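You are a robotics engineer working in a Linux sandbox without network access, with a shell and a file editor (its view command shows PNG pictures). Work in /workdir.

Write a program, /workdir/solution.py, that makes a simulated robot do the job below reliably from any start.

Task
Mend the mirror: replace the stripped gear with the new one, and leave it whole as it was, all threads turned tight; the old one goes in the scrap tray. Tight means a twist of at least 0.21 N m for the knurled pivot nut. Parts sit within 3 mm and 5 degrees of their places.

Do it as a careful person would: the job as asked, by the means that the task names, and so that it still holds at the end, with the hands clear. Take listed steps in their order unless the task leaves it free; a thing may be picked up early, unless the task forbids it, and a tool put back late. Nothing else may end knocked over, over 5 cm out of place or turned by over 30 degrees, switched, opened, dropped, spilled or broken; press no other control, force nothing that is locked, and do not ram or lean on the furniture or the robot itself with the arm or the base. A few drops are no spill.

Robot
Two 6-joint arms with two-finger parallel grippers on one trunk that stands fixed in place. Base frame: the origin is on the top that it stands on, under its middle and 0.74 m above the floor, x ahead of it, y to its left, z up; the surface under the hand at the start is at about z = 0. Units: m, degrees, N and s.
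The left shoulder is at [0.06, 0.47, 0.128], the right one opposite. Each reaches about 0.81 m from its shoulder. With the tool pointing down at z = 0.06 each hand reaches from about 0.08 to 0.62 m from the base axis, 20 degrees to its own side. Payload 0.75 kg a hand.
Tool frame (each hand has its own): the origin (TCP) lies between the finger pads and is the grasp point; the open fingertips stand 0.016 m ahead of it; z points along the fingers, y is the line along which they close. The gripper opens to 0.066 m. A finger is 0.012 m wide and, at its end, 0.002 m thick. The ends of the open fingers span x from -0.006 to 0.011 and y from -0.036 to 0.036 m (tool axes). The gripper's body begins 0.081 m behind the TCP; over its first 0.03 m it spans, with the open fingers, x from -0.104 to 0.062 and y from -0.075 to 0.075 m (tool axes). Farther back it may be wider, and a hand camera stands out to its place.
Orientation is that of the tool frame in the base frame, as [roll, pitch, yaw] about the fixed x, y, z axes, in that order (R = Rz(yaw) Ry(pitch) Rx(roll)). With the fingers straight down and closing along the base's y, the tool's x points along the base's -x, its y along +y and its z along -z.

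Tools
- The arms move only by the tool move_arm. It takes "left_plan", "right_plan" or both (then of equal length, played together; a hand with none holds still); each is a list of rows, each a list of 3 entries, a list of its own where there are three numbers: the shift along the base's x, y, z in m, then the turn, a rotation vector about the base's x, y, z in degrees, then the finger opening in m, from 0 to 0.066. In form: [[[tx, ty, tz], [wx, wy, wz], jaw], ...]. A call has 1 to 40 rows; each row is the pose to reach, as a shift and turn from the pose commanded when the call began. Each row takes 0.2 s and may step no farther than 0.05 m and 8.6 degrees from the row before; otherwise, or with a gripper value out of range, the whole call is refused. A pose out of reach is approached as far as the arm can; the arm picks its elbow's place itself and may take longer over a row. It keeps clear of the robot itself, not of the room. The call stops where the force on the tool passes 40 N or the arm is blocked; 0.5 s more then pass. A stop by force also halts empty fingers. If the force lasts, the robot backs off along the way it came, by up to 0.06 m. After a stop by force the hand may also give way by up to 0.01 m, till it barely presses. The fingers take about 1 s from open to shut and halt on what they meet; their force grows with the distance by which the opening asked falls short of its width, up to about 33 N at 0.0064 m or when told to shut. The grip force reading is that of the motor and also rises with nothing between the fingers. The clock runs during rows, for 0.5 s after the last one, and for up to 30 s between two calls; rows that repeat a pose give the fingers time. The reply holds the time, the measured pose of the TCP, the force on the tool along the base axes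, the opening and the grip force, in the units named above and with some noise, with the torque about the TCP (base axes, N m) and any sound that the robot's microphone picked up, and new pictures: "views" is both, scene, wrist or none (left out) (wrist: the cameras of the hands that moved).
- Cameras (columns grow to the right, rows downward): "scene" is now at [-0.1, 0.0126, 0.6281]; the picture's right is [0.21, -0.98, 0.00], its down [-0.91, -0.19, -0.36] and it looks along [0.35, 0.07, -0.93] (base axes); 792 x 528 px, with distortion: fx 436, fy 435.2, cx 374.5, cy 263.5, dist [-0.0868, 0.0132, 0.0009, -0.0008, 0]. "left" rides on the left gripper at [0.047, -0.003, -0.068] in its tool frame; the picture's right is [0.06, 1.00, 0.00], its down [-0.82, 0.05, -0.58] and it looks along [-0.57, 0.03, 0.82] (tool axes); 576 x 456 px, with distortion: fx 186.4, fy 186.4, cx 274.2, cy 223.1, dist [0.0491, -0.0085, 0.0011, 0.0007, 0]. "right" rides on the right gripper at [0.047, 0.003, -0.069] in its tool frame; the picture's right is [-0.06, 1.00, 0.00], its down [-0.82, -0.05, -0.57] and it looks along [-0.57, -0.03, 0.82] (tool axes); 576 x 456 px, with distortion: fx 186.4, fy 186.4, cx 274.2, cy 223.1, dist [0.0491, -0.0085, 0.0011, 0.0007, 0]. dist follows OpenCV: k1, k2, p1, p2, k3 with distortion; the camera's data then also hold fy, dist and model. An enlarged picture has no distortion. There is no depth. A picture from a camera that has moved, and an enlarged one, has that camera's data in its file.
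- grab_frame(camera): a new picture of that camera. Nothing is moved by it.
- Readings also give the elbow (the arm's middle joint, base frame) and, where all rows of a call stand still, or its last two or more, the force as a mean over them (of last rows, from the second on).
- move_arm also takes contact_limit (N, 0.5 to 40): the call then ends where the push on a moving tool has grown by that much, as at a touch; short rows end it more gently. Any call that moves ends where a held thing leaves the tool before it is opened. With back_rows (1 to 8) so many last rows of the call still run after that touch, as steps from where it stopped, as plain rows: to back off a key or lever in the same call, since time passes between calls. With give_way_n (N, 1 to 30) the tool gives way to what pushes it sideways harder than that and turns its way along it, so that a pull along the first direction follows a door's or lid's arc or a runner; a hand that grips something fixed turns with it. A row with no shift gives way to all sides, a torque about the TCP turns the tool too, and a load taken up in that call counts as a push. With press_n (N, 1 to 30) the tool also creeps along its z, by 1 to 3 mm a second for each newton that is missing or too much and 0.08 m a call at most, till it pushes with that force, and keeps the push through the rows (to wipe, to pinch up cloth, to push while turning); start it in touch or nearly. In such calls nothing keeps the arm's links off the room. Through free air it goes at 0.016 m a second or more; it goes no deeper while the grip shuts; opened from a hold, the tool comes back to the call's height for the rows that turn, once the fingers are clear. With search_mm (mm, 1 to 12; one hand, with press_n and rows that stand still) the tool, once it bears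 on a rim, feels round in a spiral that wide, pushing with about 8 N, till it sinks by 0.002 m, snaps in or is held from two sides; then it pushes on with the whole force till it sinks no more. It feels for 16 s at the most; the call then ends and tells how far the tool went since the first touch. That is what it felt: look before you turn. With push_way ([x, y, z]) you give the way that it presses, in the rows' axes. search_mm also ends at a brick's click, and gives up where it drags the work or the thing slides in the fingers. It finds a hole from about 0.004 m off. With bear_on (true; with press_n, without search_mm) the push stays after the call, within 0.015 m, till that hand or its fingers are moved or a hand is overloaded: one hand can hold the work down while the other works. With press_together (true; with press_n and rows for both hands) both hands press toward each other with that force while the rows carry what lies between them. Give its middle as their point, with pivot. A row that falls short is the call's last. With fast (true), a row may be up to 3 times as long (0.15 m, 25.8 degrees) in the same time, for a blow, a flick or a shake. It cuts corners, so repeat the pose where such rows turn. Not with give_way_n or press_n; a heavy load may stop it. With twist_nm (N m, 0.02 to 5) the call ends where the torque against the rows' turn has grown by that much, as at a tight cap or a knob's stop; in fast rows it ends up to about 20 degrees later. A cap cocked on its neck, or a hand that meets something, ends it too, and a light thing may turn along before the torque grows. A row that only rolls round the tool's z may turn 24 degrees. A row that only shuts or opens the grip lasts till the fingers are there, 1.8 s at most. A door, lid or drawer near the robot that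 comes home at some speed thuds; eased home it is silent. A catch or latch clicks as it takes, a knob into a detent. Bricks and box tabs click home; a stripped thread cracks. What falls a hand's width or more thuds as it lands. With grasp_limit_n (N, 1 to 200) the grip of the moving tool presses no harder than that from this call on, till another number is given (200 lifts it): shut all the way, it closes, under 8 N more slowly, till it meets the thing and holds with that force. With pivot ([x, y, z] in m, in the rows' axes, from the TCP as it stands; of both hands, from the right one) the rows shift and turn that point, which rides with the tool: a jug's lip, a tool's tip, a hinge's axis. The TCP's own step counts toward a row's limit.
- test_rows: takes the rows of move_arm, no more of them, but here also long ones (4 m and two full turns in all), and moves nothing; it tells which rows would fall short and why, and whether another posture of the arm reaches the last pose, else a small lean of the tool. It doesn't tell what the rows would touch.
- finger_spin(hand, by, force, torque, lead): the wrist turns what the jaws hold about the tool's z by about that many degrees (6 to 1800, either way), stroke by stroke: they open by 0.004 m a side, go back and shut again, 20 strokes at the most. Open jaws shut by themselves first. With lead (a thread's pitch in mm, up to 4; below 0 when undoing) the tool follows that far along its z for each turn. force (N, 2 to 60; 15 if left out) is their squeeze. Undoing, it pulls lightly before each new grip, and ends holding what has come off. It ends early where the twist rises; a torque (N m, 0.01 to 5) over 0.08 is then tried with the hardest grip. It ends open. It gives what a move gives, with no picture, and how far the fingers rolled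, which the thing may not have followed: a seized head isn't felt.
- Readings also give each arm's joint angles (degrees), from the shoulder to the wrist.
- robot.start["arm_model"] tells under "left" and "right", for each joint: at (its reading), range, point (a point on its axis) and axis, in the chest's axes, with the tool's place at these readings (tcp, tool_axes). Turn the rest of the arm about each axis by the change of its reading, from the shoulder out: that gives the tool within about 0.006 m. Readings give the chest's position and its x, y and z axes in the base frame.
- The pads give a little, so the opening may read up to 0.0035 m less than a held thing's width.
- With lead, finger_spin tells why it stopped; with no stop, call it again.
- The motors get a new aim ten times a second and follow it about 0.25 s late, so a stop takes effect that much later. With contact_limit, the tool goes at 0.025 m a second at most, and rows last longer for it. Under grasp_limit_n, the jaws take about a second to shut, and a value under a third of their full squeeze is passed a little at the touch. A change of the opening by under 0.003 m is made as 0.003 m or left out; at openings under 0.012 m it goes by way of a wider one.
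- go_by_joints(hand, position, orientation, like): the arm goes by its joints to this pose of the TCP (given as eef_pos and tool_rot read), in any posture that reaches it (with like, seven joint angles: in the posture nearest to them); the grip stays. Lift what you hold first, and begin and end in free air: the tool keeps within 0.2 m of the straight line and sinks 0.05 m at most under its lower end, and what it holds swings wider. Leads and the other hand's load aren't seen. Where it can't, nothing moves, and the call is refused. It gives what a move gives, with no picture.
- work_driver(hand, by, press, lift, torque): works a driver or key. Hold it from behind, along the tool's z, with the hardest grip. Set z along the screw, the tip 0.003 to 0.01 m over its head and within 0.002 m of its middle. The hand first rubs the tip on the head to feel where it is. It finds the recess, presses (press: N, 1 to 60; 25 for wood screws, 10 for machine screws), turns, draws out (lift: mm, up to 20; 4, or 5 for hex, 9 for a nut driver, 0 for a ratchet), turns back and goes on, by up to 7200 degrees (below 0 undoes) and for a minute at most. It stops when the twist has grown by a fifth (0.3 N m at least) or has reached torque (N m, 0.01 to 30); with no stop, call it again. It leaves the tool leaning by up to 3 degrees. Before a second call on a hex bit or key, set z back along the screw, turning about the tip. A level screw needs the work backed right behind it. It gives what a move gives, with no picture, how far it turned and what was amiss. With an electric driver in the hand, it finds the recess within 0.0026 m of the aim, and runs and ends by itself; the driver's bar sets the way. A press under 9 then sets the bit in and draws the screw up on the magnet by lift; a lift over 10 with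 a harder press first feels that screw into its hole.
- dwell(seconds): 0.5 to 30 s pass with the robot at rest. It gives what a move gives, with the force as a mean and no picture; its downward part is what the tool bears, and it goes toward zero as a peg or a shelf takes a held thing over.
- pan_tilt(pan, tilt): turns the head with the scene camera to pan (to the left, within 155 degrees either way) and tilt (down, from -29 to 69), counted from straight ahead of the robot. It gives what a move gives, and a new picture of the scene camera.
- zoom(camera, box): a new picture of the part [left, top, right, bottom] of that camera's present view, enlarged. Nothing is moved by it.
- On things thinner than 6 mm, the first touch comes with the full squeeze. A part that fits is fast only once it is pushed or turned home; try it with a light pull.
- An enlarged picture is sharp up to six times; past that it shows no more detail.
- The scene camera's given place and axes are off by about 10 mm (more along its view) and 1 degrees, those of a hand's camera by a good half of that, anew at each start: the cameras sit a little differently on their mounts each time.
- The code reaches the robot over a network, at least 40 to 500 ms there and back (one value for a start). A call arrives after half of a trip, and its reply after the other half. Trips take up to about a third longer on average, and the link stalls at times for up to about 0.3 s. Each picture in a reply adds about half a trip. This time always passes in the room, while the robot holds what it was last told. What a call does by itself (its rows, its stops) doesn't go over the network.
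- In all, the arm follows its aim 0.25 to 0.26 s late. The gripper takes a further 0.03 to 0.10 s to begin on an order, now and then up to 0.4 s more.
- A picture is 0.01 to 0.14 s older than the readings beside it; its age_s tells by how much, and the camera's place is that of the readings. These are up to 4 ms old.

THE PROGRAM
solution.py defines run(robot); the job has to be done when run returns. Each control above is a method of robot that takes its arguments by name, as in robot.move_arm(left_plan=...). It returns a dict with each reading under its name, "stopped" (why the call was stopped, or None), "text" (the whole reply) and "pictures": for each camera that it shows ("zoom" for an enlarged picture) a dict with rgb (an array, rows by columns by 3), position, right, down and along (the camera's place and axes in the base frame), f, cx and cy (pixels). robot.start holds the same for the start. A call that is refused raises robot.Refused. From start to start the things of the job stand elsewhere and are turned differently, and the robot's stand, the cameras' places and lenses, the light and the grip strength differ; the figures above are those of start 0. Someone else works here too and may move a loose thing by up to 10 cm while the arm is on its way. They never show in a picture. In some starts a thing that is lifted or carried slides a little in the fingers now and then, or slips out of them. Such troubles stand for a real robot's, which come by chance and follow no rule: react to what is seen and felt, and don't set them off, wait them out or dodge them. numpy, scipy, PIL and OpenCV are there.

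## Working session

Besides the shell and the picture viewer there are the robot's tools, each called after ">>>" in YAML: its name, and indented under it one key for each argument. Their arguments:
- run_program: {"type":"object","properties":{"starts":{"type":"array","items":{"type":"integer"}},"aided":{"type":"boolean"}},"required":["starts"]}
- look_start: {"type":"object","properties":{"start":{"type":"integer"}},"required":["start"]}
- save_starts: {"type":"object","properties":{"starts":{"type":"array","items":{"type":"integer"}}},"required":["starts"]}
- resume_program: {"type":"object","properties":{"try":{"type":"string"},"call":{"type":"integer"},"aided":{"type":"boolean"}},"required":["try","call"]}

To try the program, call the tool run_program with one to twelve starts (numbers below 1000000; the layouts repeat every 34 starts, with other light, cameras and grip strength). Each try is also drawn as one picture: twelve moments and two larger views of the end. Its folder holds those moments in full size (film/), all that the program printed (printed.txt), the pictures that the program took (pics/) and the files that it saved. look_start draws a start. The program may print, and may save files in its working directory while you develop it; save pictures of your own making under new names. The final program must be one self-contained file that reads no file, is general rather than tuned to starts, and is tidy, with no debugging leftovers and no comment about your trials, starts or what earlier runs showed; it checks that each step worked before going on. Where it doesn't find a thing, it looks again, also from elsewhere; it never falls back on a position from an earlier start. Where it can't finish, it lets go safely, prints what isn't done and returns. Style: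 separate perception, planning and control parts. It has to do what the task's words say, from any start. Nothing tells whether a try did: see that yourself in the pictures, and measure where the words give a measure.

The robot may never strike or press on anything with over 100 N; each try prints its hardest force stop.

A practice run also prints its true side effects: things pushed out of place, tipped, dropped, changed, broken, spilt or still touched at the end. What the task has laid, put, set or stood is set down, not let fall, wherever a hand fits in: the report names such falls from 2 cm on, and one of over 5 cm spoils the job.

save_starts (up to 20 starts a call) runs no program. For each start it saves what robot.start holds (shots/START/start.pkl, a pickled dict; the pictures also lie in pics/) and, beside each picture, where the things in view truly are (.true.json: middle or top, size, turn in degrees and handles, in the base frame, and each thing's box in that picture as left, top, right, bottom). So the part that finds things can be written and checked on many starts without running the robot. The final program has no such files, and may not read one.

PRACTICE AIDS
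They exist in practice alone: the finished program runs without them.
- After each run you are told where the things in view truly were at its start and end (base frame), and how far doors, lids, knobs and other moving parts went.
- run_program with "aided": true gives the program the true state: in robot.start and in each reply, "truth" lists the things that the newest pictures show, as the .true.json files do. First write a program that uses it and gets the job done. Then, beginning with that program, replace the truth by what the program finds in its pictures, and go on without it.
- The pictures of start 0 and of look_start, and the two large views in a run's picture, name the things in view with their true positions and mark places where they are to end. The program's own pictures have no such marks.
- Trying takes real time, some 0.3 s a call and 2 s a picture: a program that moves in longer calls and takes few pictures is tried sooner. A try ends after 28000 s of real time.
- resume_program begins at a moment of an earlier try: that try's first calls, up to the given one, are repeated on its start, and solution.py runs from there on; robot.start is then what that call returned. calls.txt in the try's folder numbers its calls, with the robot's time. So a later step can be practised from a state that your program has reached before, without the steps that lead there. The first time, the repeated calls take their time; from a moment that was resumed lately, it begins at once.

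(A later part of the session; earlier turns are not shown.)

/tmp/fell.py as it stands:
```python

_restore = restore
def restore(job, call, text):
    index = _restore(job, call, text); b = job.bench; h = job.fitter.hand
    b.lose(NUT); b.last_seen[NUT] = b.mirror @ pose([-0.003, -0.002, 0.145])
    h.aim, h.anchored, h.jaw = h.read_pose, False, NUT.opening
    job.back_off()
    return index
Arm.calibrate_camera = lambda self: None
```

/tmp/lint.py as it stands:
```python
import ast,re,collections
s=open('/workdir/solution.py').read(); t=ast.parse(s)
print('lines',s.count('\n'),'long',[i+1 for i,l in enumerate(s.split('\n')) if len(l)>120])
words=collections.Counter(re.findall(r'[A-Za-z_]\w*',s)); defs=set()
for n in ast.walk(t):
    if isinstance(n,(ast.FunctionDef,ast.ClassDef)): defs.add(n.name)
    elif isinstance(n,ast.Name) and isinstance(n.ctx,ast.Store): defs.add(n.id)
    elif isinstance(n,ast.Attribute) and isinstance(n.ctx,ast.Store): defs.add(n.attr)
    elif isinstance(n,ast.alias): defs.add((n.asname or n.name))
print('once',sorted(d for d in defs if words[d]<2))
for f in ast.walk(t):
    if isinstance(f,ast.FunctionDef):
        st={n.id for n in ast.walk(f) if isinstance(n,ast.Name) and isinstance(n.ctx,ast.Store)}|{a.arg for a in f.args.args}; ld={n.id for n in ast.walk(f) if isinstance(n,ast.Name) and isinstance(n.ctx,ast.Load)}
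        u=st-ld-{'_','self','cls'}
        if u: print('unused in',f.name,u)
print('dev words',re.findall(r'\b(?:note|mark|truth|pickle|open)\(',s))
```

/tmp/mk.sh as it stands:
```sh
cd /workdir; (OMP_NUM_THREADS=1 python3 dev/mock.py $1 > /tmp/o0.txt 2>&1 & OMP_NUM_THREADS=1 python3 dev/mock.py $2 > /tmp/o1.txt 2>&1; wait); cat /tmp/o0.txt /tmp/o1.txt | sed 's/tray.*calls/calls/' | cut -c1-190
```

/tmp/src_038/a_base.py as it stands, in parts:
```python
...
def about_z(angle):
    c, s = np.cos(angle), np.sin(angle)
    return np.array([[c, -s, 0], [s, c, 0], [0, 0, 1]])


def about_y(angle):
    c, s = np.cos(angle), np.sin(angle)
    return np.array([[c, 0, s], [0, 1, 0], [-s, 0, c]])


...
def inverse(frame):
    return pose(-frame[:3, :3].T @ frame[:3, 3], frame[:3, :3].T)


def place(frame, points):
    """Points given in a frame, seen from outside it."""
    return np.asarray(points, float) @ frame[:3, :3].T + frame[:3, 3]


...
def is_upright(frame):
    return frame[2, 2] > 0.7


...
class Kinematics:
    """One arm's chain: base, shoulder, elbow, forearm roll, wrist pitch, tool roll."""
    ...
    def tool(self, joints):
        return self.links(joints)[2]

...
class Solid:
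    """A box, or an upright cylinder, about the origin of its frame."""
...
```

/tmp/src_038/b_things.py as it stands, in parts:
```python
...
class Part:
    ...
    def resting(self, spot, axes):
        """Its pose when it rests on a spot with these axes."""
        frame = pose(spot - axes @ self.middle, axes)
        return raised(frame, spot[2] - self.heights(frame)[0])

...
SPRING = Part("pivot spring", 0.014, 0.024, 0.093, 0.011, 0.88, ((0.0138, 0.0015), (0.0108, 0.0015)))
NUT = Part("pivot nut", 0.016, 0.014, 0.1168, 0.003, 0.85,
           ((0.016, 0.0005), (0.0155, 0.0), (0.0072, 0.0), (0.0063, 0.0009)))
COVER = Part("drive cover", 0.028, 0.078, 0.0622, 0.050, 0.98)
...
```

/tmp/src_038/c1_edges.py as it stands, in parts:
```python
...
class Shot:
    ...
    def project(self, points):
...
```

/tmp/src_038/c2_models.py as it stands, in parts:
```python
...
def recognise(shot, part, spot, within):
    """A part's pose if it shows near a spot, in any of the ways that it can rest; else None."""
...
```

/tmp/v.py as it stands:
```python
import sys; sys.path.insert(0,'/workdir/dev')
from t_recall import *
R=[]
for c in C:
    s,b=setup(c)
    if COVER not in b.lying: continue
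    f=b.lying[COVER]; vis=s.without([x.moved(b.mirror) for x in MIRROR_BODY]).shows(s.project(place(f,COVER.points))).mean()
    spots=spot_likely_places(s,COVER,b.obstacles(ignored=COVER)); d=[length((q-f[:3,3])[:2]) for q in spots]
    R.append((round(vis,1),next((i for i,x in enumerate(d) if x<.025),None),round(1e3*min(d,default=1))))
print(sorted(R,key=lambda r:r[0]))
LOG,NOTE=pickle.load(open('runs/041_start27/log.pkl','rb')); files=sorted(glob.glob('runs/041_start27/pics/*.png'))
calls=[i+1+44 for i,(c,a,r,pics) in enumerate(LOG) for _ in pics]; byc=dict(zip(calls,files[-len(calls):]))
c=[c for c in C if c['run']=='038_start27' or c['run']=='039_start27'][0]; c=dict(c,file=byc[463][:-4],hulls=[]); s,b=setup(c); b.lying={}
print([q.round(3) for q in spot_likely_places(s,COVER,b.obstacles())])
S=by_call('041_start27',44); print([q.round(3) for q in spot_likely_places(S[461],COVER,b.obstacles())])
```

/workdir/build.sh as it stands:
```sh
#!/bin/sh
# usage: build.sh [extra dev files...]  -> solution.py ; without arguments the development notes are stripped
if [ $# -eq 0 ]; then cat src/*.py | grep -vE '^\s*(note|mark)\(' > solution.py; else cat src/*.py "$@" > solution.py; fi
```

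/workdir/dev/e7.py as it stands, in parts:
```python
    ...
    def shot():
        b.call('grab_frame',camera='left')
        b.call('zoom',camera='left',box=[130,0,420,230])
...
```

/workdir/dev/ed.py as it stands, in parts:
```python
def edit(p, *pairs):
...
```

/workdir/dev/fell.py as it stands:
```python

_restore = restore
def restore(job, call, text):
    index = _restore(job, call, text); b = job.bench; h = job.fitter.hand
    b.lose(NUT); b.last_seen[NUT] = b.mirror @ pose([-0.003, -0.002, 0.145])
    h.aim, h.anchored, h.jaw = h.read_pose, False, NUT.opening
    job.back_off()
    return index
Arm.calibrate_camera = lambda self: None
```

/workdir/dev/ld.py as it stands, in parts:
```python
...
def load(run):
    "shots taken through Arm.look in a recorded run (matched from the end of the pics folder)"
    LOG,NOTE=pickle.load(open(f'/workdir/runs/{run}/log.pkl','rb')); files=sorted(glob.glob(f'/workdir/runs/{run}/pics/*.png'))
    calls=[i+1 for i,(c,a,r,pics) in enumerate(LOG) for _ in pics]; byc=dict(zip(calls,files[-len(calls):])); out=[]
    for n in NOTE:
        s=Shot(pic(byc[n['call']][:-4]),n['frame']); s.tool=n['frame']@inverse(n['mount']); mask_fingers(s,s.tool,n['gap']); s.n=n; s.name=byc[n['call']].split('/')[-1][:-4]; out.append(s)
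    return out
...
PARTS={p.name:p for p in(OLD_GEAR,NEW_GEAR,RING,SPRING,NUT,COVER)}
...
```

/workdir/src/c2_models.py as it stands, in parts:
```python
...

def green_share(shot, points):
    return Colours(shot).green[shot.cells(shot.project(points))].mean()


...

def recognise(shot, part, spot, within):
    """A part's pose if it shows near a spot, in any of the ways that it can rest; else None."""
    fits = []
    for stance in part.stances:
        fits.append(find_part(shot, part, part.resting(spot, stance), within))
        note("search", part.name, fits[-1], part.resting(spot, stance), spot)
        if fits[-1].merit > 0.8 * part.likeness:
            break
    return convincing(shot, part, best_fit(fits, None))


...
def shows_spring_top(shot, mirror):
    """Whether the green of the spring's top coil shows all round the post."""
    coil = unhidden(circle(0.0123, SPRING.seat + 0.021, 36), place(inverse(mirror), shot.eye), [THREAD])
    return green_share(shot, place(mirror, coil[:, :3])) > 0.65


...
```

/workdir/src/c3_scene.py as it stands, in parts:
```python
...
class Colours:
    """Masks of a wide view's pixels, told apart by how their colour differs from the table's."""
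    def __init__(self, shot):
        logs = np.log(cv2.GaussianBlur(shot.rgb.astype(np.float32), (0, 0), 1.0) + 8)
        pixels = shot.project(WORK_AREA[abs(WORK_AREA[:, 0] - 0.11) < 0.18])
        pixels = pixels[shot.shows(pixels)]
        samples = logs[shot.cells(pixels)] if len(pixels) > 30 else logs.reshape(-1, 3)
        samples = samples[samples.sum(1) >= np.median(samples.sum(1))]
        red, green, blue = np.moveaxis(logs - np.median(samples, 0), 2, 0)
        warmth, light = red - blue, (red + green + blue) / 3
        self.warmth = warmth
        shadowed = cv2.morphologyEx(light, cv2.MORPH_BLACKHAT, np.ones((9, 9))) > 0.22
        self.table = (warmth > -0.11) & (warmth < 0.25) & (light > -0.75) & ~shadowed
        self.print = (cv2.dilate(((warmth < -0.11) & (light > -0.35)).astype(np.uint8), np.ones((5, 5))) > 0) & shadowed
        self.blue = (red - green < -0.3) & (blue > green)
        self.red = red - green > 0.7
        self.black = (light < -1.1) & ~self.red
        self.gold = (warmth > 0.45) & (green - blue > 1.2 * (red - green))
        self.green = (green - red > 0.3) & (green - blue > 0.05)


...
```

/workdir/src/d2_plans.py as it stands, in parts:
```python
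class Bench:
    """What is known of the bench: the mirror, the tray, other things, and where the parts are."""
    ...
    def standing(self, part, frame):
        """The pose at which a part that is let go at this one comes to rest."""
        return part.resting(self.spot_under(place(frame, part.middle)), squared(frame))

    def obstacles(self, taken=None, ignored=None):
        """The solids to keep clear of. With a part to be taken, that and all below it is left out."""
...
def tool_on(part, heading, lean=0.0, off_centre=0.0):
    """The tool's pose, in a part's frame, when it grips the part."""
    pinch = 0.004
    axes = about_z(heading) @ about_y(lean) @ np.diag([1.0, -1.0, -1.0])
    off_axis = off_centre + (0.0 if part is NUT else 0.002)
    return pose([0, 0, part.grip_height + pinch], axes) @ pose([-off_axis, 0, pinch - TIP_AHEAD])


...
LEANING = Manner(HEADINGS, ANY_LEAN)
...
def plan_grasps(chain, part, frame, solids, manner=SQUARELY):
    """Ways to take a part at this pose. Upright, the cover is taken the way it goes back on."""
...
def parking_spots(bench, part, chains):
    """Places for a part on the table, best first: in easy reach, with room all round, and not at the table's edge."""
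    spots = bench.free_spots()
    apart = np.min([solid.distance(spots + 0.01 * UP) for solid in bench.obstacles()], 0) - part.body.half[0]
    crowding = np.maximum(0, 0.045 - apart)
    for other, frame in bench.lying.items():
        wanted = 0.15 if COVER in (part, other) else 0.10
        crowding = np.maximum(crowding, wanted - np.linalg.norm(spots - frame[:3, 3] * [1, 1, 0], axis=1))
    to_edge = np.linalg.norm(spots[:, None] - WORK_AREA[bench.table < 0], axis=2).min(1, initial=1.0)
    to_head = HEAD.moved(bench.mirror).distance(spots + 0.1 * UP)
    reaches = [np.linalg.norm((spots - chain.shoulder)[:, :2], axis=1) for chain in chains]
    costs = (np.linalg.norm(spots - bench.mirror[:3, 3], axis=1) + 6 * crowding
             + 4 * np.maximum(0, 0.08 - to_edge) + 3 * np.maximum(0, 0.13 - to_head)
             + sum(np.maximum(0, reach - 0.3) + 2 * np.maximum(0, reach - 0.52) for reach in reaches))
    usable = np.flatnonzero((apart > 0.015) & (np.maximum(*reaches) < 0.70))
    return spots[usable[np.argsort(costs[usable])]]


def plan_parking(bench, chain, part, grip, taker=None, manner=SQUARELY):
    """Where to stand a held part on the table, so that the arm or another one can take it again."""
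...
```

View /tmp/m.png

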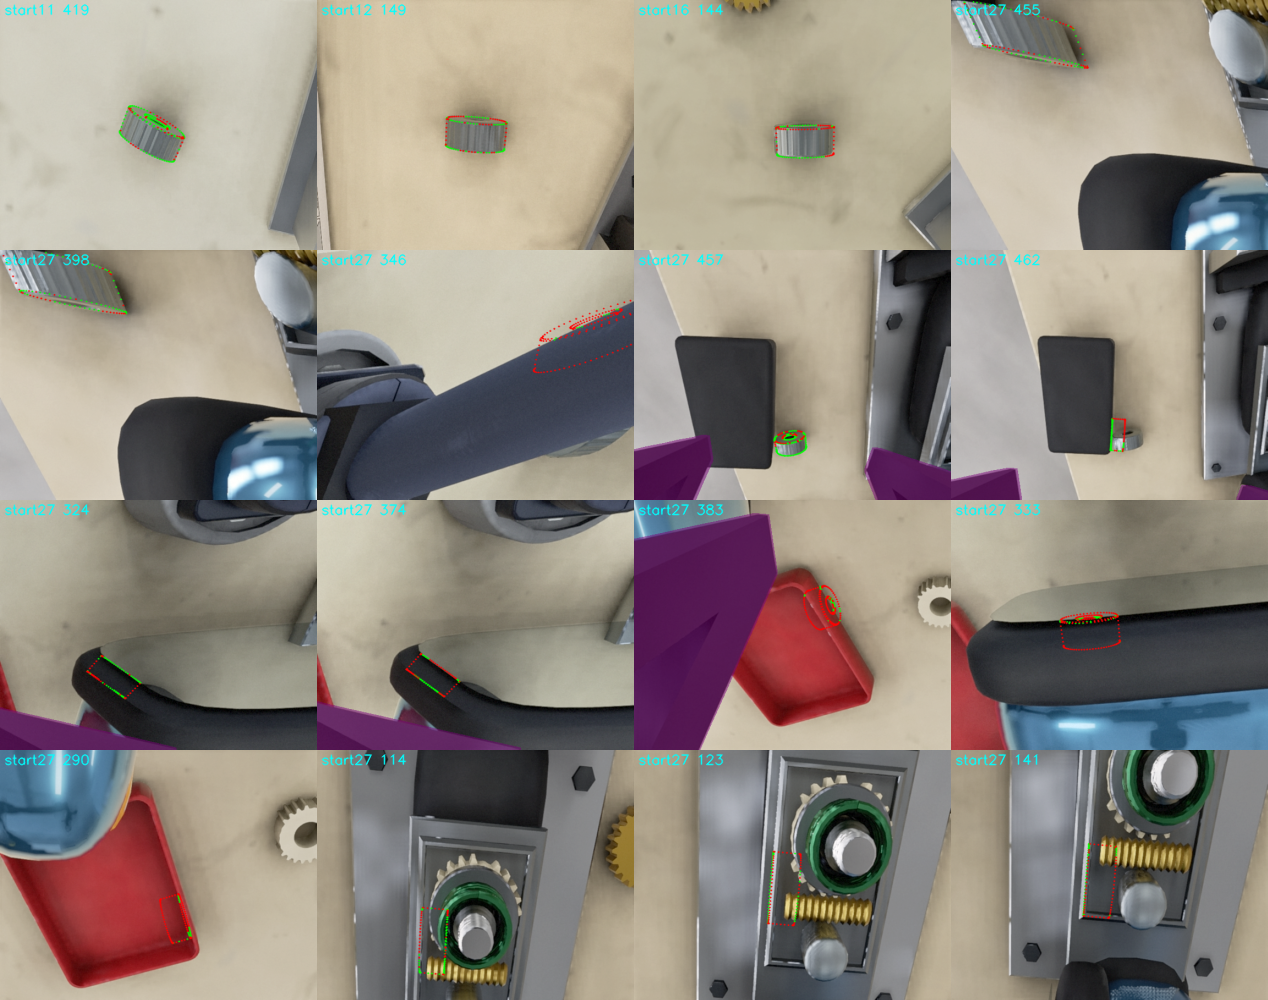

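```bash
cd /workdir && python - <<'EOF'
exec(open('dev/ed.py').read())
edit('src/c3_scene.py',('(light < -1.1) & ~self.red','(light < -1.25) & ~self.red'))
edit('src/c2_models.py',
(('def green_share(shot, points):','def recognise('),
'''def colour_share(shot, points, *names):
    """The share of these points that show in any of the named colours."""
    colours, cells = Colours(shot), shot.cells(shot.project(points))
    return np.any([getattr(colours, name)[cells] for name in names], 0).mean()


def convincing(shot, part, fit):
    """A fit's pose if it is good enough to be the part, else None.

    On their sides, spring and nut have outlines that other edges mimic, so their colours count as well.
    """
    body = place(fit.frame, part.middle + 0.85 * (part.points - part.middle))
    if part is SPRING:
        return fit.frame if fit.merit > 0.5 * part.likeness and colour_share(shot, body, "green") > 0.35 else None
    if part is NUT and colour_share(shot, body, "red", "black") > 0.6:
        return None
    return fit.frame if fit.merit > 0.68 * part.likeness else None


'''),
('green_share(shot, place(mirror, coil[:, :3])) > 0.65','colour_share(shot, place(mirror, coil[:, :3]), "green") > 0.65'))
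EOF
grep -n green_share src/*.py dev/rec.py dev/mock.py; python dev/t_nut.py | awk '{print $1,$2,$3,$(NF-1),$NF}' | tr '\n' ';'; python /tmp/v.py | tail -2; ./build.sh dev/rec.py dev/st.py dev/fell.py
```

```text
027_start11 419 0.70 False ok;027_start12 149 0.67 False ok;027_start16 144 0.67 False ok;041_start27 455 0.59 False ok;041_start27 398 0.53 False -;041_start27 346 0.48 False -;041_start27 457 0.72 False ok;041_start27 462 0.60 False ok;041_start27 324 0.60 True -;041_start27 374 0.63 True -;041_start27 383 0.75 False -;041_start27 333 0.52 True -;041_start27 290 0.50 False -;038_start27 114 0.69 True ok;038_start27 123 0.59 True ok;038_start27 141 0.66 True ok;[array([-0.04 ,  0.237,  0.   ]), array([0.164, 0.418, 0.   ]), array([ 0.053, -0.331,  0.   ]), array([-0.139,  0.062,  0.   ])]
[array([-0.042,  0.228,  0.   ]), array([0.4  , 0.068, 0.   ]), array([0.4  , 0.028, 0.   ])]
```

>>> resume_program:
  try: "038_start27"
  call: 106

```text
start 27: the program ran to its end; ended at 1440 s after 624 calls; force stops 0; side effects: none; picture: runs/042_start27/film.png
truly, at the start (base frame, m): new gear middle [0.225, 0.225, 0.008], turned -85.0 degrees; drive cover middle [0.135, 0.185, 0.101], turned -90.0 degrees; scrap top [0.173, -0.156, 0.004], turned -66.0 degrees; leaflet middle [0.403, 0.212, 0.133], turned -79.0 degrees
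truly, at the end (base frame, m): new gear middle [0.135, 0.2, 0.076], turned -95.0 degrees; thrust ring middle [0.135, 0.2, 0.088], turned -90.0 degrees; pivot spring middle [0.134, 0.202, 0.105], turned -90.0 degrees; knurled pivot nut middle [-0.013, 0.166, 0.015], turned -1.0 degrees; drive cover middle [-0.043, 0.306, 0.039], turned -103.0 degrees; stripped gear middle [0.298, -0.102, 0.008], turned -74.0 degrees; scrap top [0.173, -0.156, 0.004], turned -66.0 degrees; leaflet middle [0.403, 0.212, 0.133], turned -79.0 degrees; scrap tray middle [0.173, -0.156, 0.014], turned -66.0 degrees
put on the pivot nut [284] TROUBLE the drive cover is not where it was
put on the pivot nut [311] TROUBLE no hand can get at the pivot nut
put on the pivot nut [353] TROUBLE no hand can get at the pivot nut
put on the pivot nut [421] TROUBLE no hand can get at the pivot nut
put on the pivot nut [486] TROUBLE no hand can get at the pivot nut
put on the pivot nut [550] TROUBLE no hand can get at the pivot nut
put on the pivot nut [619] TROUBLE no hand can get at the pivot nut
put on the pivot nut [665] TROUBLE the drive cover is not where it was
Stopped: the drive cover is not where it was. Not done: put on the pivot nut; put on the drive cover; lay the stripped gear in the scrap tray; clear the hands.
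```

```bash
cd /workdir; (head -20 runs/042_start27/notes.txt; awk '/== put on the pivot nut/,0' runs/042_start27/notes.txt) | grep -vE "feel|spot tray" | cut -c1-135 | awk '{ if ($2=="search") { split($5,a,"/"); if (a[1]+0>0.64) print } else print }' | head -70
```

```text
== take off the pivot nut call 48 t 168.8
[51] sight post  0.80/600 [ 0.6 -0.1  0.2] deg [ 0.2 -0.4  2.2] mm
[51] on plate pivot nut 0.40/202 
[54] search pivot nut 0.77/114 [-0.  -0.   0.3] deg [-16.1 -24.7   0. ] mm [0.1346 0.2081 0.0143]
[61] search pivot nut 0.85/114 [-0.  -0.  23.8] deg [24.5 29.9  0. ] mm [ 0.1784 -0.133   0.004 ]
[63] search pivot nut 0.69/111 [-0.   0.  87.3] deg [22.9 -3.9  0. ] mm [-0.032   0.1681  0.    ]
== take off the pivot spring call 63 t 203.3
[66] sight post  0.84/578 [-0.1 -0.1 -0.1] deg [ 0.2  0.1 -0.1] mm
== put on the pivot nut call 282 t 500.5
[284] find drive cover 0.00/0 [0. 0. 0.] deg [-0.  0.  0.] mm
[284] TROUBLE the drive cover is not where it was
[289] search drive cover 1.00/192 [ 0.  -0.  77.2] deg [ 3.8 -4.2 -2. ] mm [-0.0414  0.2309  0.    ]
[291] find drive cover 1.00/124 [0.  0.  0.2] deg [ 1.3 -1.6 -1. ] mm
[293] find drive cover 1.00/124 [-0. -0.  0.] deg [-0.3 -0.6  0.9] mm
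[298] load drive cover 1.00/98 [ 0.   0.6 -0.1] deg [-0.1  0.  -0.8] mm
[301] load drive cover 0.99/98 [-0.  -0.1 -0. ] deg [-0.2  0.   0.1] mm
[308] rest drive cover -0.0002
[311] TROUBLE no hand can get at the pivot nut
[316] search pivot nut 0.67/113 [-0.  0. 91.] deg [ 8.4 -6.   0. ] mm [-0.0079  0.1721  0.    ]
[326] search pivot nut 0.84/114 [-0.  -0.  23.9] deg [27.  26.8  0. ] mm [ 0.1782 -0.1348  0.004 ]
[329] search pivot nut 0.85/202 [ 0.  -0.  89.8] deg [19.4 -1.  -0. ] mm [-0.0314  0.1588  0.    ]
[331] find drive cover 1.00/124 [-0.  -0.  -0.2] deg [-0.   1.4 -1.5] mm
[333] find drive cover 1.00/124 [0.  0.  0.1] deg [-0.1 -0.7  1. ] mm
[339] load drive cover 1.00/97 [ 0.   0.5 -0. ] deg [-0.3 -0.  -0.4] mm
[342] load drive cover 0.99/97 [ 0.  -0.1 -0. ] deg [-0.1 -0.   0. ] mm
[350] rest drive cover -0.0002
[353] TROUBLE no hand can get at the pivot nut
[358] search pivot nut 0.76/114 [-0.   0.  90.8] deg [ 9.6 -7.1  0. ] mm [-0.0088  0.1716  0.    ]
[359] search pivot nut 0.69/113 [ 0.  -0.  90.6] deg [19.1  0.7  0. ] mm [-0.0189  0.1649  0.    ]
[365] search pivot nut 0.75/96 [-0.   0.  90.2] deg [13.7 -8.9  0. ] mm [-0.0254  0.1729  0.    ]
[366] search pivot nut 0.87/114 [ 0.  -0.  23.8] deg [25.9 27.1  0. ] mm [ 0.1786 -0.133   0.004 ]
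[369] search pivot nut 0.87/202 [ 0.  -0.  89.6] deg [18.9 -0.8 -0. ] mm [-0.0309  0.1591  0.    ]
[376] search pivot nut 0.85/114 [ 0.  -0.  93.8] deg [17.3 -7.5 -0. ] mm [-0.0209  0.17    0.    ]
[380] find mirror right 0.71/318 [1.7 2.7 3.1] deg [-30.7  -7.1  20.1] mm
[380] offsets [0.5, 1.3, -0.4, -2.8, -0.9, 2.1]
[392] search pivot nut 0.82/114 [  0.    0.  -35.2] deg [ 27.8 -18.1   0. ] mm [0.1031 0.0031 0.    ]
[400] find drive cover 1.00/124 [-0.  -0.  -0.2] deg [-0.3  1.2 -1.4] mm
[402] find drive cover 1.00/124 [ 0.  0. -0.] deg [ 0.1 -0.7  0.7] mm
[407] load drive cover 1.00/97 [0.  0.4 0.1] deg [-0.3 -0.  -0.4] mm
[410] load drive cover 1.00/97 [ 0.  -0.1 -0. ] deg [-0.1 -0.   0. ] mm
[418] rest drive cover -0.0003
[421] TROUBLE no hand can get at the pivot nut
[426] search pivot nut 0.77/203 [-0.   0.  89.4] deg [ 8.7 -5.2  0. ] mm [-0.0094  0.1711  0.    ]
[433] search pivot nut 0.72/96 [-0.   0.  89.2] deg [13.8 -8.7  0. ] mm [-0.026   0.1728  0.    ]
[434] search pivot nut 0.85/114 [ 0.   0.  23.9] deg [25.9 28.3  0. ] mm [ 0.1782 -0.1336  0.004 ]
[437] search pivot nut 0.86/202 [ 0.  -0.  89.7] deg [18.9 -1.2 -0. ] mm [-0.0302  0.1586  0.    ]
[441] search pivot nut 0.75/203 [-0.   0.  89.6] deg [ 9.3 -4.   0. ] mm [-0.0106  0.1717  0.    ]
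[444] search pivot nut 0.69/114 [-0.  -0.  94.5] deg [24.  -6.8 -0. ] mm [-0.0249  0.1697  0.    ]
[458] search pivot nut 0.78/114 [ -0.   -0.  -34.7] deg [ 28.3 -18.5   0. ] mm [0.1036 0.005  0.    ]
[465] find drive cover 1.00/124 [ 0.  -0.  -0.2] deg [-0.3  1.1 -1.3] mm
[467] find drive cover 1.00/124 [0. 0. 0.] deg [ 0.4 -0.7  0.5] mm
[473] load drive cover 1.00/97 [-0.   0.4 -0.4] deg [-0.4  0.  -0.7] mm
[476] load drive cover 1.00/97 [-0.  -0.1 -0. ] deg [-0.1  0.   0. ] mm
[483] rest drive cover -0.0002
[486] TROUBLE no hand can get at the pivot nut
[491] search pivot nut 0.67/114 [ 0.  -0.  91.2] deg [ 8.7 -7.   0. ] mm [-0.0076  0.1716  0.    ]
[498] search pivot nut 0.74/96 [ 0.  -0.  90.2] deg [13.4 -9.3 -0. ] mm [-0.0255  0.1731  0.    ]
[499] search pivot nut 0.87/114 [-0.  0. 24.] deg [25.7 28.3  0. ] mm [ 0.1786 -0.1338  0.004 ]
[502] search pivot nut 0.82/202 [ 0.  -0.  89.8] deg [19.3 -1.2 -0. ] mm [-0.0315  0.1588  0.    ]
[506] search pivot nut 0.78/203 [ 0.  -0.  89.5] deg [ 9.3 -4.  -0. ] mm [-0.0102  0.1715  0.    ]
[509] search pivot nut 0.82/114 [-0.   0.  91.3] deg [19.6 -6.8  0. ] mm [-0.0229  0.1695  0.    ]
[524] search pivot nut 0.79/114 [  0.    0.  -35.5] deg [ 27.4 -18.2   0. ] mm [0.1046 0.0037 0.    ]
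[530] find drive cover 1.00/124 [-0.  -0.  -0.2] deg [-0.   1.1 -1.4] mm
[532] find drive cover 1.00/124 [0.  0.  0.1] deg [ 0.2 -0.2  0.6] mm
[537] load drive cover 1.00/98 [ 0.   0.4 -0. ] deg [-0.7 -0.  -0.8] mm
[540] load drive cover 0.98/98 [ 0.  -0.1 -0. ] deg [-0.1 -0.   0. ] mm
[547] rest drive cover -0.0003
[550] TROUBLE no hand can get at the pivot nut
[555] search pivot nut 0.68/113 [ 0.  -0.  89.9] deg [ 8.1 -7.   0. ] mm [-0.0077  0.1718  0.    ]
[556] search pivot nut 0.71/28 [-0.   0.  77.5] deg [ 31.  -11.3   0. ] mm [0.3389 0.1104 0.    ]
```

View /workdir/runs/042_start27/film.png

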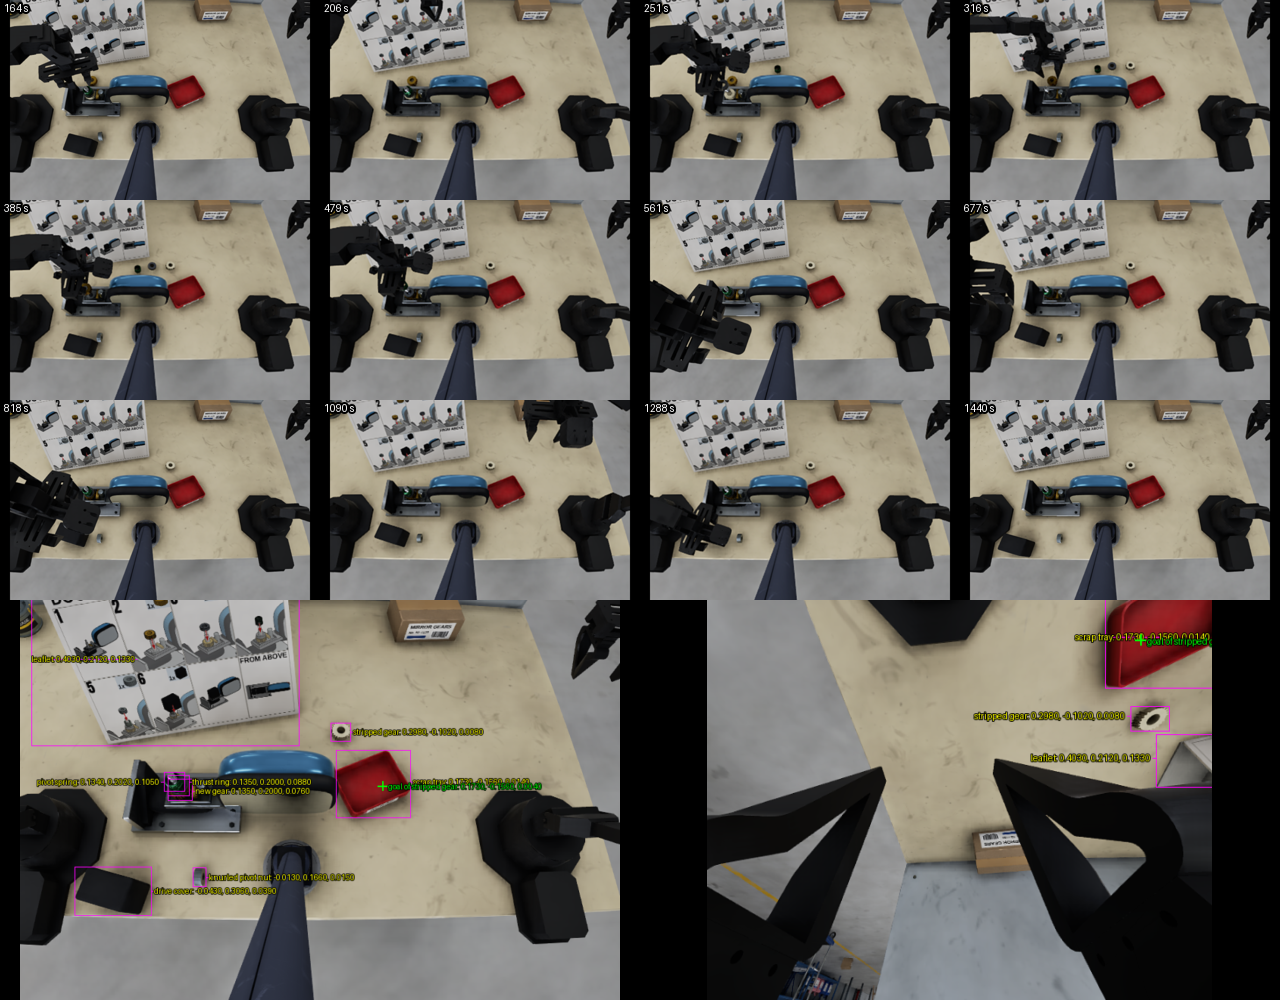

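```bash
cd /workdir && python - <<'EOF'
exec(open('dev/ed.py').read())
edit('src/d2_plans.py',
('''        wanted = 0.15 if COVER in (part, other) else 0.10
''','''        wanted = (0.15 if COVER in (part, other) else 0.10) + (0.0 if is_upright(frame) else 0.08)
'''))
EOF
cat > /tmp/v.py <<'EOF'
import sys; sys.path.insert(0,'/workdir/dev')
from ld import *
S={c:pickle.loads(s) for c,s in pickle.load(open('runs/042_start27/states.pkl','rb')).items()}; st=S[max(S)]
b=Bench(); b.mirror,b.tray,b.table=st['mirror'],st['tray'],st['table'].astype(int); b.clutter=[Solid(*x) for x in st['clutter']]; b.mounted=[PARTS[n] for n in st['mounted']]; b.lying={PARTS[n]:f for n,f in st['lying'].items()}
b.lying[NUT]=NUT.resting(np.array([-.013,.166,0]),about_z(np.pi/2)@about_y(np.pi/2)); del b.lying[COVER]; ch=Kinematics(1)
print('nut room without cover',[round(g.room,4) for g in plan_grasps(ch,NUT,b.lying[NUT],b.obstacles(NUT),LEANING)])
grip=inverse(tool_on(COVER,np.pi)); c=plan_parking(b,ch,COVER,grip,ch); f=c.tool@grip; print(f[:3,3],c.room); b.lying[COVER]=b.standing(COVER,f)
print('with',[round(g.room,4) for g in plan_grasps(ch,NUT,b.lying[NUT],b.obstacles(NUT),LEANING)])
EOF
python /tmp/v.py; ./build.sh dev/rec.py dev/st.py dev/fell.py
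```

```text
nut room without cover [np.float64(0.03), np.float64(0.0251), np.float64(0.0251), np.float64(0.03), np.float64(-0.0144), np.float64(-0.0287), np.float64(-1.0), np.float64(-1.0)]
[0.28 0.04 0.  ] 0.0261721788426714
with [np.float64(0.03), np.float64(0.0251), np.float64(0.0251), np.float64(0.03), np.float64(-0.0144), np.float64(-0.0287), np.float64(-1.0), np.float64(-1.0)]
```

>>> resume_program:
  try: "038_start27"
  call: 106

```text
start 27: the program ran to its end; ended at 854 s after 473 calls; force stops 0; side effects: none; picture: runs/043_start27/film.png
truly, at the start (base frame, m): new gear middle [0.225, 0.225, 0.008], turned -85.0 degrees; drive cover middle [0.135, 0.185, 0.101], turned -90.0 degrees; scrap top [0.173, -0.156, 0.004], turned -66.0 degrees; leaflet middle [0.403, 0.212, 0.133], turned -79.0 degrees
truly, at the end (base frame, m): new gear middle [0.135, 0.2, 0.076], turned -108.0 degrees; thrust ring middle [0.136, 0.2, 0.088], turned -90.0 degrees; pivot spring middle [0.135, 0.202, 0.105], turned -93.0 degrees; knurled pivot nut middle [0.135, 0.2, 0.124], turned -85.0 degrees; drive cover middle [0.135, 0.185, 0.101], turned -90.0 degrees; stripped gear middle [0.177, -0.162, 0.012], turned -64.0 degrees; scrap top [0.173, -0.156, 0.004], turned -66.0 degrees; leaflet middle [0.403, 0.212, 0.133], turned -79.0 degrees; scrap tray middle [0.173, -0.156, 0.014], turned -66.0 degrees
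put on the pivot spring [255] TROUBLE the pivot spring sits askew in the fingers
put on the pivot nut [309] TROUBLE the drive cover is not where it was
The mirror is mended, and the stripped gear lies in the scrap tray.
```

```bash
cd /workdir; cp -r src /tmp/src_043; sh /tmp/mk.sh "0:17" "17:34" 2>&1 | awk '{print $1,$2}' | tr '\n' ';'; ./build.sh && python /tmp/lint.py; grep -nE "note\(|mark\(|truth|print\(|import " solution.py
```

```text
0 OK;1 OK;2 OK;3 OK;4 OK;5 OK;6 OK;7 OK;8 OK;9 OK;10 OK;11 OK;12 OK;13 OK;14 OK;15 OK;16 OK;17 OK;18 OK;19 OK;20 OK;21 OK;22 OK;23 OK;24 OK;25 OK;26 OK;27 OK;28 OK;29 OK;30 OK;31 OK;32 OK;33 OK;lines 2619 long []
once []
unused in board_outline {'eye'}
dev words []
10:from contextlib import suppress
11:from copy import copy
12:from dataclasses import dataclass
13:from functools import cached_property, partial
14:from itertools import product
16:import cv2
17:import numpy as np
18:from scipy import ndimage
19:from scipy.optimize import least_squares
20:from scipy.spatial import Delaunay
21:from scipy.spatial.transform import Rotation
2613:                print(f"Stopped: {trouble}. Not done: {'; '.join(name for name, _ in steps[index:])}.")
2615:        print("The mirror is mended, and the stripped gear lies in the scrap tray.")
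```

```bash
cd /workdir && md5sum solution.py && grep -c "dev recording" solution.py; ls runs | tail -2
```

```text
f16b3b620e66108fec57f400d5827cd7  solution.py
0
042_start27
043_start27
```

>>> run_program:
  starts: [204,205,206,207,208,209,210,211,212,213,214,215]

```text
start 204: the program ran to its end; ended at 673 s after 477 calls; force stops 0; side effects: none; picture: runs/044_start204/film.png
truly, at the start (base frame, m): new gear middle [0.078, 0.246, 0.008], turned -74.0 degrees; drive cover middle [0.135, 0.085, 0.101], turned -90.0 degrees; scrap top [0.227, -0.158, 0.004], turned -59.0 degrees; parts box middle [0.635, -0.43, 0.035], turned -85.0 degrees
truly, at the end (base frame, m): drive cover middle [0.135, 0.085, 0.101], turned -90.0 degrees; stripped gear middle [0.245, -0.17, 0.012], turned -126.0 degrees; scrap top [0.227, -0.158, 0.004], turned -59.0 degrees; scrap tray middle [0.227, -0.158, 0.014], turned -59.0 degrees
The mirror is mended, and the stripped gear lies in the scrap tray.

start 205: the program ran to its end; ended at 1132 s after 590 calls; force stops 0; side effects: none; picture: runs/044_start205/film.png
truly, at the start (base frame, m): new gear middle [0.274, 0.071, 0.008], turned -25.0 degrees; drive cover middle [0.135, 0.085, 0.101], turned -90.0 degrees; scrap top [0.121, -0.213, 0.004], turned -113.0 degrees; leaflet middle [0.509, 0.172, 0.133], turned -74.0 degrees; scrap tray middle [0.121, -0.213, 0.014], turned -113.0 degrees
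truly, at the end (base frame, m): 
Stopped: the drive cover is not where it was. Not done: put on the drive cover; lay the stripped gear in the scrap tray; clear the hands.

start 206: the program ran to its end; ended at 822 s after 550 calls; force stops 0; side effects: none; picture: runs/044_start206/film.png
truly, at the start (base frame, m): new gear middle [0.051, 0.201, 0.008], turned 133.0 degrees; drive cover middle [0.135, -0.015, 0.101], turned -90.0 degrees; scrap top [0.245, -0.322, 0.004], turned -58.0 degrees; leaflet middle [0.36, 0.06, 0.133], turned -75.0 degrees; scrap tray middle [0.245, -0.322, 0.014], turned -58.0 degrees
truly, at the end (base frame, m): drive cover middle [0.135, -0.015, 0.101], turned -90.0 degrees; stripped gear middle [0.248, -0.316, 0.012], turned -171.0 degrees; scrap top [0.245, -0.322, 0.004], turned -58.0 degrees; scrap tray middle [0.245, -0.322, 0.014], turned -58.0 degrees; parts box middle [0.635, -0.53, 0.035], turned -85.0 degrees
The mirror is mended, and the stripped gear lies in the scrap tray.

start 207: the program ran to its end; ended at 725 s after 479 calls; force stops 0; side effects: none; picture: runs/044_start207/film.png
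truly, at the start (base frame, m): new gear middle [0.193, 0.251, 0.008], turned 107.0 degrees; drive cover middle [0.135, 0.085, 0.101], turned -90.0 degrees; scrap top [0.256, -0.154, 0.004], turned -88.0 degrees; paint tin middle [0.645, 0.62, 0.03], turned -84.0 degrees; parts box middle [0.635, -0.43, 0.035], turned -85.0 degrees
truly, at the end (base frame, m): new gear middle [0.135, 0.1, 0.076], turned 115.0 degrees; thrust ring middle [0.135, 0.1, 0.088], turned -105.0 degrees; pivot spring middle [0.134, 0.1, 0.105], turned -137.0 degrees; knurled pivot nut middle [0.135, 0.1, 0.124], turned 134.0 degrees; drive cover middle [0.135, 0.085, 0.101], turned -90.0 degrees; stripped gear middle [0.263, -0.156, 0.012], turned -50.0 degrees; scrap top [0.256, -0.154, 0.004], turned -88.0 degrees; scrap tray middle [0.256, -0.154, 0.014], turned -88.0 degrees; parts box middle [0.635, -0.43, 0.035], turned -85.0 degrees
The mirror is mended, and the stripped gear lies in the scrap tray.

start 208: the program ran to its end; ended at 675 s after 491 calls; force stops 0; side effects: none; picture: runs/044_start208/film.png
truly, at the start (base frame, m): new gear middle [0.036, 0.257, 0.008], turned -169.0 degrees; drive cover middle [0.135, 0.085, 0.101], turned -90.0 degrees; scrap top [0.042, -0.235, 0.004], turned -127.0 degrees; paint tin middle [0.645, 0.62, 0.03], turned -84.0 degrees; parts box middle [0.635, -0.43, 0.035], turned -85.0 degrees
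truly, at the end (base frame, m): new gear middle [0.135, 0.1, 0.076], turned -169.0 degrees; thrust ring middle [0.135, 0.101, 0.088], turned -90.0 degrees; pivot spring middle [0.135, 0.101, 0.105], turned -91.0 degrees; knurled pivot nut middle [0.135, 0.1, 0.124], turned 174.0 degrees; drive cover middle [0.135, 0.085, 0.101], turned -90.0 degrees; stripped gear middle [0.036, -0.241, 0.012], turned 11.0 degrees; scrap top [0.042, -0.235, 0.004], turned -127.0 degrees; scrap tray middle [0.042, -0.235, 0.014], turned -127.0 degrees; parts box middle [0.635, -0.43, 0.035], turned -85.0 degrees
The mirror is mended, and the stripped gear lies in the scrap tray.

start 209: the program ran to its end; ended at 750 s after 516 calls; force stops 0; side effects: none; picture: runs/044_start209/film.png
truly, at the start (base frame, m): new gear middle [0.135, -0.347, 0.008], turned 78.0 degrees; drive cover middle [0.165, -0.135, 0.101], turned 90.0 degrees; scrap top [0.111, 0.131, 0.004], turned 118.0 degrees
truly, at the end (base frame, m): drive cover middle [0.165, -0.135, 0.101], turned 90.0 degrees; stripped gear middle [0.092, 0.163, 0.012], turned 144.0 degrees; scrap top [0.111, 0.131, 0.004], turned 118.0 degrees
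The mirror is mended, and the stripped gear lies in the scrap tray.

start 210: the program ran to its end; ended at 761 s after 527 calls; force stops 0; side effects: none; picture: runs/044_start210/film.png
truly, at the start (base frame, m): new gear middle [0.092, -0.332, 0.008], turned -130.0 degrees; drive cover middle [0.165, -0.085, 0.101], turned 90.0 degrees; scrap top [0.191, 0.215, 0.004], turned 119.0 degrees; scrap tray middle [0.191, 0.215, 0.014], turned 119.0 degrees
truly, at the end (base frame, m): drive cover middle [0.165, -0.085, 0.101], turned 90.0 degrees; stripped gear middle [0.184, 0.219, 0.012], turned 59.0 degrees; scrap top [0.191, 0.215, 0.004], turned 119.0 degrees; scrap tray middle [0.191, 0.215, 0.014], turned 119.0 degrees
The mirror is mended, and the stripped gear lies in the scrap tray.

start 211: the program ran to its end; ended at 823 s after 525 calls; force stops 0; side effects: none; picture: runs/044_start211/film.png
truly, at the start (base frame, m): new gear middle [0.022, 0.25, 0.008], turned 7.0 degrees; drive cover middle [0.135, 0.085, 0.101], turned -90.0 degrees; scrap top [0.008, -0.208, 0.004], turned -93.0 degrees; leaflet middle [0.451, 0.155, 0.133], turned -102.0 degrees; parts box middle [0.635, -0.43, 0.035], turned -85.0 degrees
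truly, at the end (base frame, m): drive cover middle [0.135, 0.085, 0.101], turned -90.0 degrees; stripped gear middle [0.004, -0.203, 0.012], turned -32.0 degrees; scrap top [0.008, -0.208, 0.004], turned -93.0 degrees; leaflet middle [0.451, 0.155, 0.133], turned -102.0 degrees; parts box middle [0.635, -0.43, 0.035], turned -85.0 degrees; scrap tray middle [0.008, -0.208, 0.014], turned -93.0 degrees
The mirror is mended, and the stripped gear lies in the scrap tray.

start 212: the program ran to its end; ended at 790 s after 493 calls; force stops 0; side effects: none; picture: runs/044_start212/film.png
truly, at the start (base frame, m): new gear middle [0.046, 0.266, 0.008], turned 71.0 degrees; drive cover middle [0.135, 0.085, 0.101], turned -90.0 degrees; scrap top [0.254, -0.197, 0.004], turned -125.0 degrees; leaflet middle [0.365, 0.161, 0.133], turned -71.0 degrees; scrap tray middle [0.254, -0.197, 0.014], turned -125.0 degrees; parts box middle [0.635, -0.43, 0.035], turned -85.0 degrees
truly, at the end (base frame, m): drive cover middle [0.135, 0.085, 0.101], turned -90.0 degrees; stripped gear middle [0.255, -0.194, 0.012], turned 144.0 degrees; scrap top [0.254, -0.197, 0.004], turned -125.0 degrees; leaflet middle [0.365, 0.161, 0.133], turned -71.0 degrees; scrap tray middle [0.254, -0.197, 0.014], turned -125.0 degrees; parts box middle [0.635, -0.43, 0.035], turned -85.0 degrees
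The mirror is mended, and the stripped gear lies in the scrap tray.

start 213: the program ran to its end; ended at 513 s after 359 calls; force stops 0; side effects: none; picture: runs/044_start213/film.png
truly, at the start (base frame, m): new gear middle [0.202, 0.24, 0.008], turned -84.0 degrees; drive cover middle [0.135, 0.085, 0.101], turned -90.0 degrees; scrap top [0.077, -0.231, 0.004], turned -97.0 degrees; leaflet middle [0.368, 0.119, 0.133], turned -89.0 degrees; parts box middle [0.635, -0.43, 0.035], turned -85.0 degrees
truly, at the end (base frame, m): new gear middle [0.135, 0.1, 0.076], turned -48.0 degrees; thrust ring middle [0.135, 0.1, 0.088], turned -90.0 degrees; pivot spring middle [0.134, 0.101, 0.105], turned -105.0 degrees; knurled pivot nut middle [-0.049, 0.135, 0.007], turned 127.0 degrees; drive cover middle [0.029, 0.276, 0.039], turned -167.0 degrees; stripped gear middle [0.132, 0.258, 0.008], turned -106.0 degrees; scrap top [0.077, -0.231, 0.004], turned -97.0 degrees; scrap tray middle [0.077, -0.231, 0.014], turned -97.0 degrees; leaflet middle [0.368, 0.119, 0.133], turned -89.0 degrees; parts box middle [0.635, -0.43, 0.035], turned -85.0 degrees
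Stopped: there is no clear way for the arm. Not done: put on the pivot nut; put on the drive cover; lay the stripped gear in the scrap tray; clear the hands.

start 214: the program ran to its end; ended at 874 s after 537 calls; force stops 0; side effects: none; picture: runs/044_start214/film.png
truly, at the start (base frame, m): new gear middle [0.05, -0.22, 0.008], turned 73.0 degrees; drive cover middle [0.115, -0.035, 0.101], turned 90.0 degrees; scrap top [0.228, 0.267, 0.004], turned 109.0 degrees; scrap tray middle [0.228, 0.267, 0.014], turned 109.0 degrees
truly, at the end (base frame, m): drive cover middle [0.115, -0.035, 0.101], turned 90.0 degrees; stripped gear middle [0.226, 0.269, 0.012], turned 10.0 degrees; scrap top [0.228, 0.267, 0.004], turned 109.0 degrees; scrap tray middle [0.228, 0.267, 0.014], turned 109.0 degrees
The mirror is mended, and the stripped gear lies in the scrap tray.

start 215: the program ran to its end; ended at 709 s after 507 calls; force stops 0; side effects: none; picture: runs/044_start215/film.png
truly, at the start (base frame, m): new gear middle [0.331, -0.145, 0.008], turned 112.0 degrees; drive cover middle [0.215, -0.135, 0.101], turned 90.0 degrees; scrap top [0.14, 0.223, 0.004], turned 59.0 degrees
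truly, at the end (base frame, m): drive cover middle [0.215, -0.135, 0.101], turned 90.0 degrees; stripped gear middle [0.136, 0.219, 0.012], turned -34.0 degrees; scrap top [0.14, 0.223, 0.004], turned 59.0 degrees; scrap tray middle [0.14, 0.223, 0.014], turned 59.0 degrees
The mirror is mended, and the stripped gear lies in the scrap tray.
```

```bash
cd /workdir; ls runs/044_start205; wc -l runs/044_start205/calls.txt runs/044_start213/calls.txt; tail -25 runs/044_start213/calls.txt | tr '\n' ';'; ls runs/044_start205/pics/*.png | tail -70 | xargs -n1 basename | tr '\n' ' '
```

```text
calls.txt
film
film.png
pics
printed.txt
solution.py
  590 runs/044_start205/calls.txt
  359 runs/044_start213/calls.txt
  949 total
335 475.4 s go_by_joints;336 476.7 s move_arm;337 478.7 s go_by_joints;338 479.9 s move_arm;339 482.0 s go_by_joints;340 483.2 s move_arm;341 485.2 s go_by_joints;342 486.4 s move_arm;343 488.4 s go_by_joints;344 489.6 s move_arm;345 490.7 s pan_tilt;346 491.7 s test_rows;347 493.2 s move_arm;348 493.3 s zoom;349 494.9 s move_arm;350 496.1 s move_arm;351 496.9 s move_arm;352 497.8 s move_arm;353 498.6 s move_arm;354 499.4 s move_arm;355 500.3 s move_arm;356 501.1 s move_arm;357 502.2 s move_arm;358 504.2 s move_arm;359 513.3 s move_arm;515_left.png 516_zoom.png 518_zoom.png 522_left.png 523_zoom.png 525_zoom.png 529_left.png 530_zoom.png 531_zoom.png 532_scene.png 533_zoom.png 534_zoom.png 537_left.png 539_left.png 540_zoom.png 542_left.png 543_zoom.png 545_left.png 546_zoom.png 550_zoom.png 552_right.png 553_zoom.png 555_right.png 556_zoom.png 558_right.png 559_zoom.png 561_right.png 565_zoom.png 569_left.png 570_zoom.png 571_zoom.png 572_scene.png 573_zoom.png 574_zoom.png 576_left.png 578_left.png 579_zoom.png 582_left.png 583_zoom.png 585_left.png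 586_zoom.png 589_right.png 590_zoom.png 592_right.png 593_zoom.png 595_right.png 596_zoom.png 599_right.png 602_zoom.png 606_left.png 607_zoom.png 608_zoom.png 609_scene.png 610_zoom.png 611_zoom.png 613_left.png 615_left.png 616_zoom.png 619_left.png 620_zoom.png 622_left.png 623_zoom.png 626_right.png 627_zoom.png 629_right.png 630_zoom.png 632_right.png 633_zoom.png 636_right.png 639_zoom.png 
```

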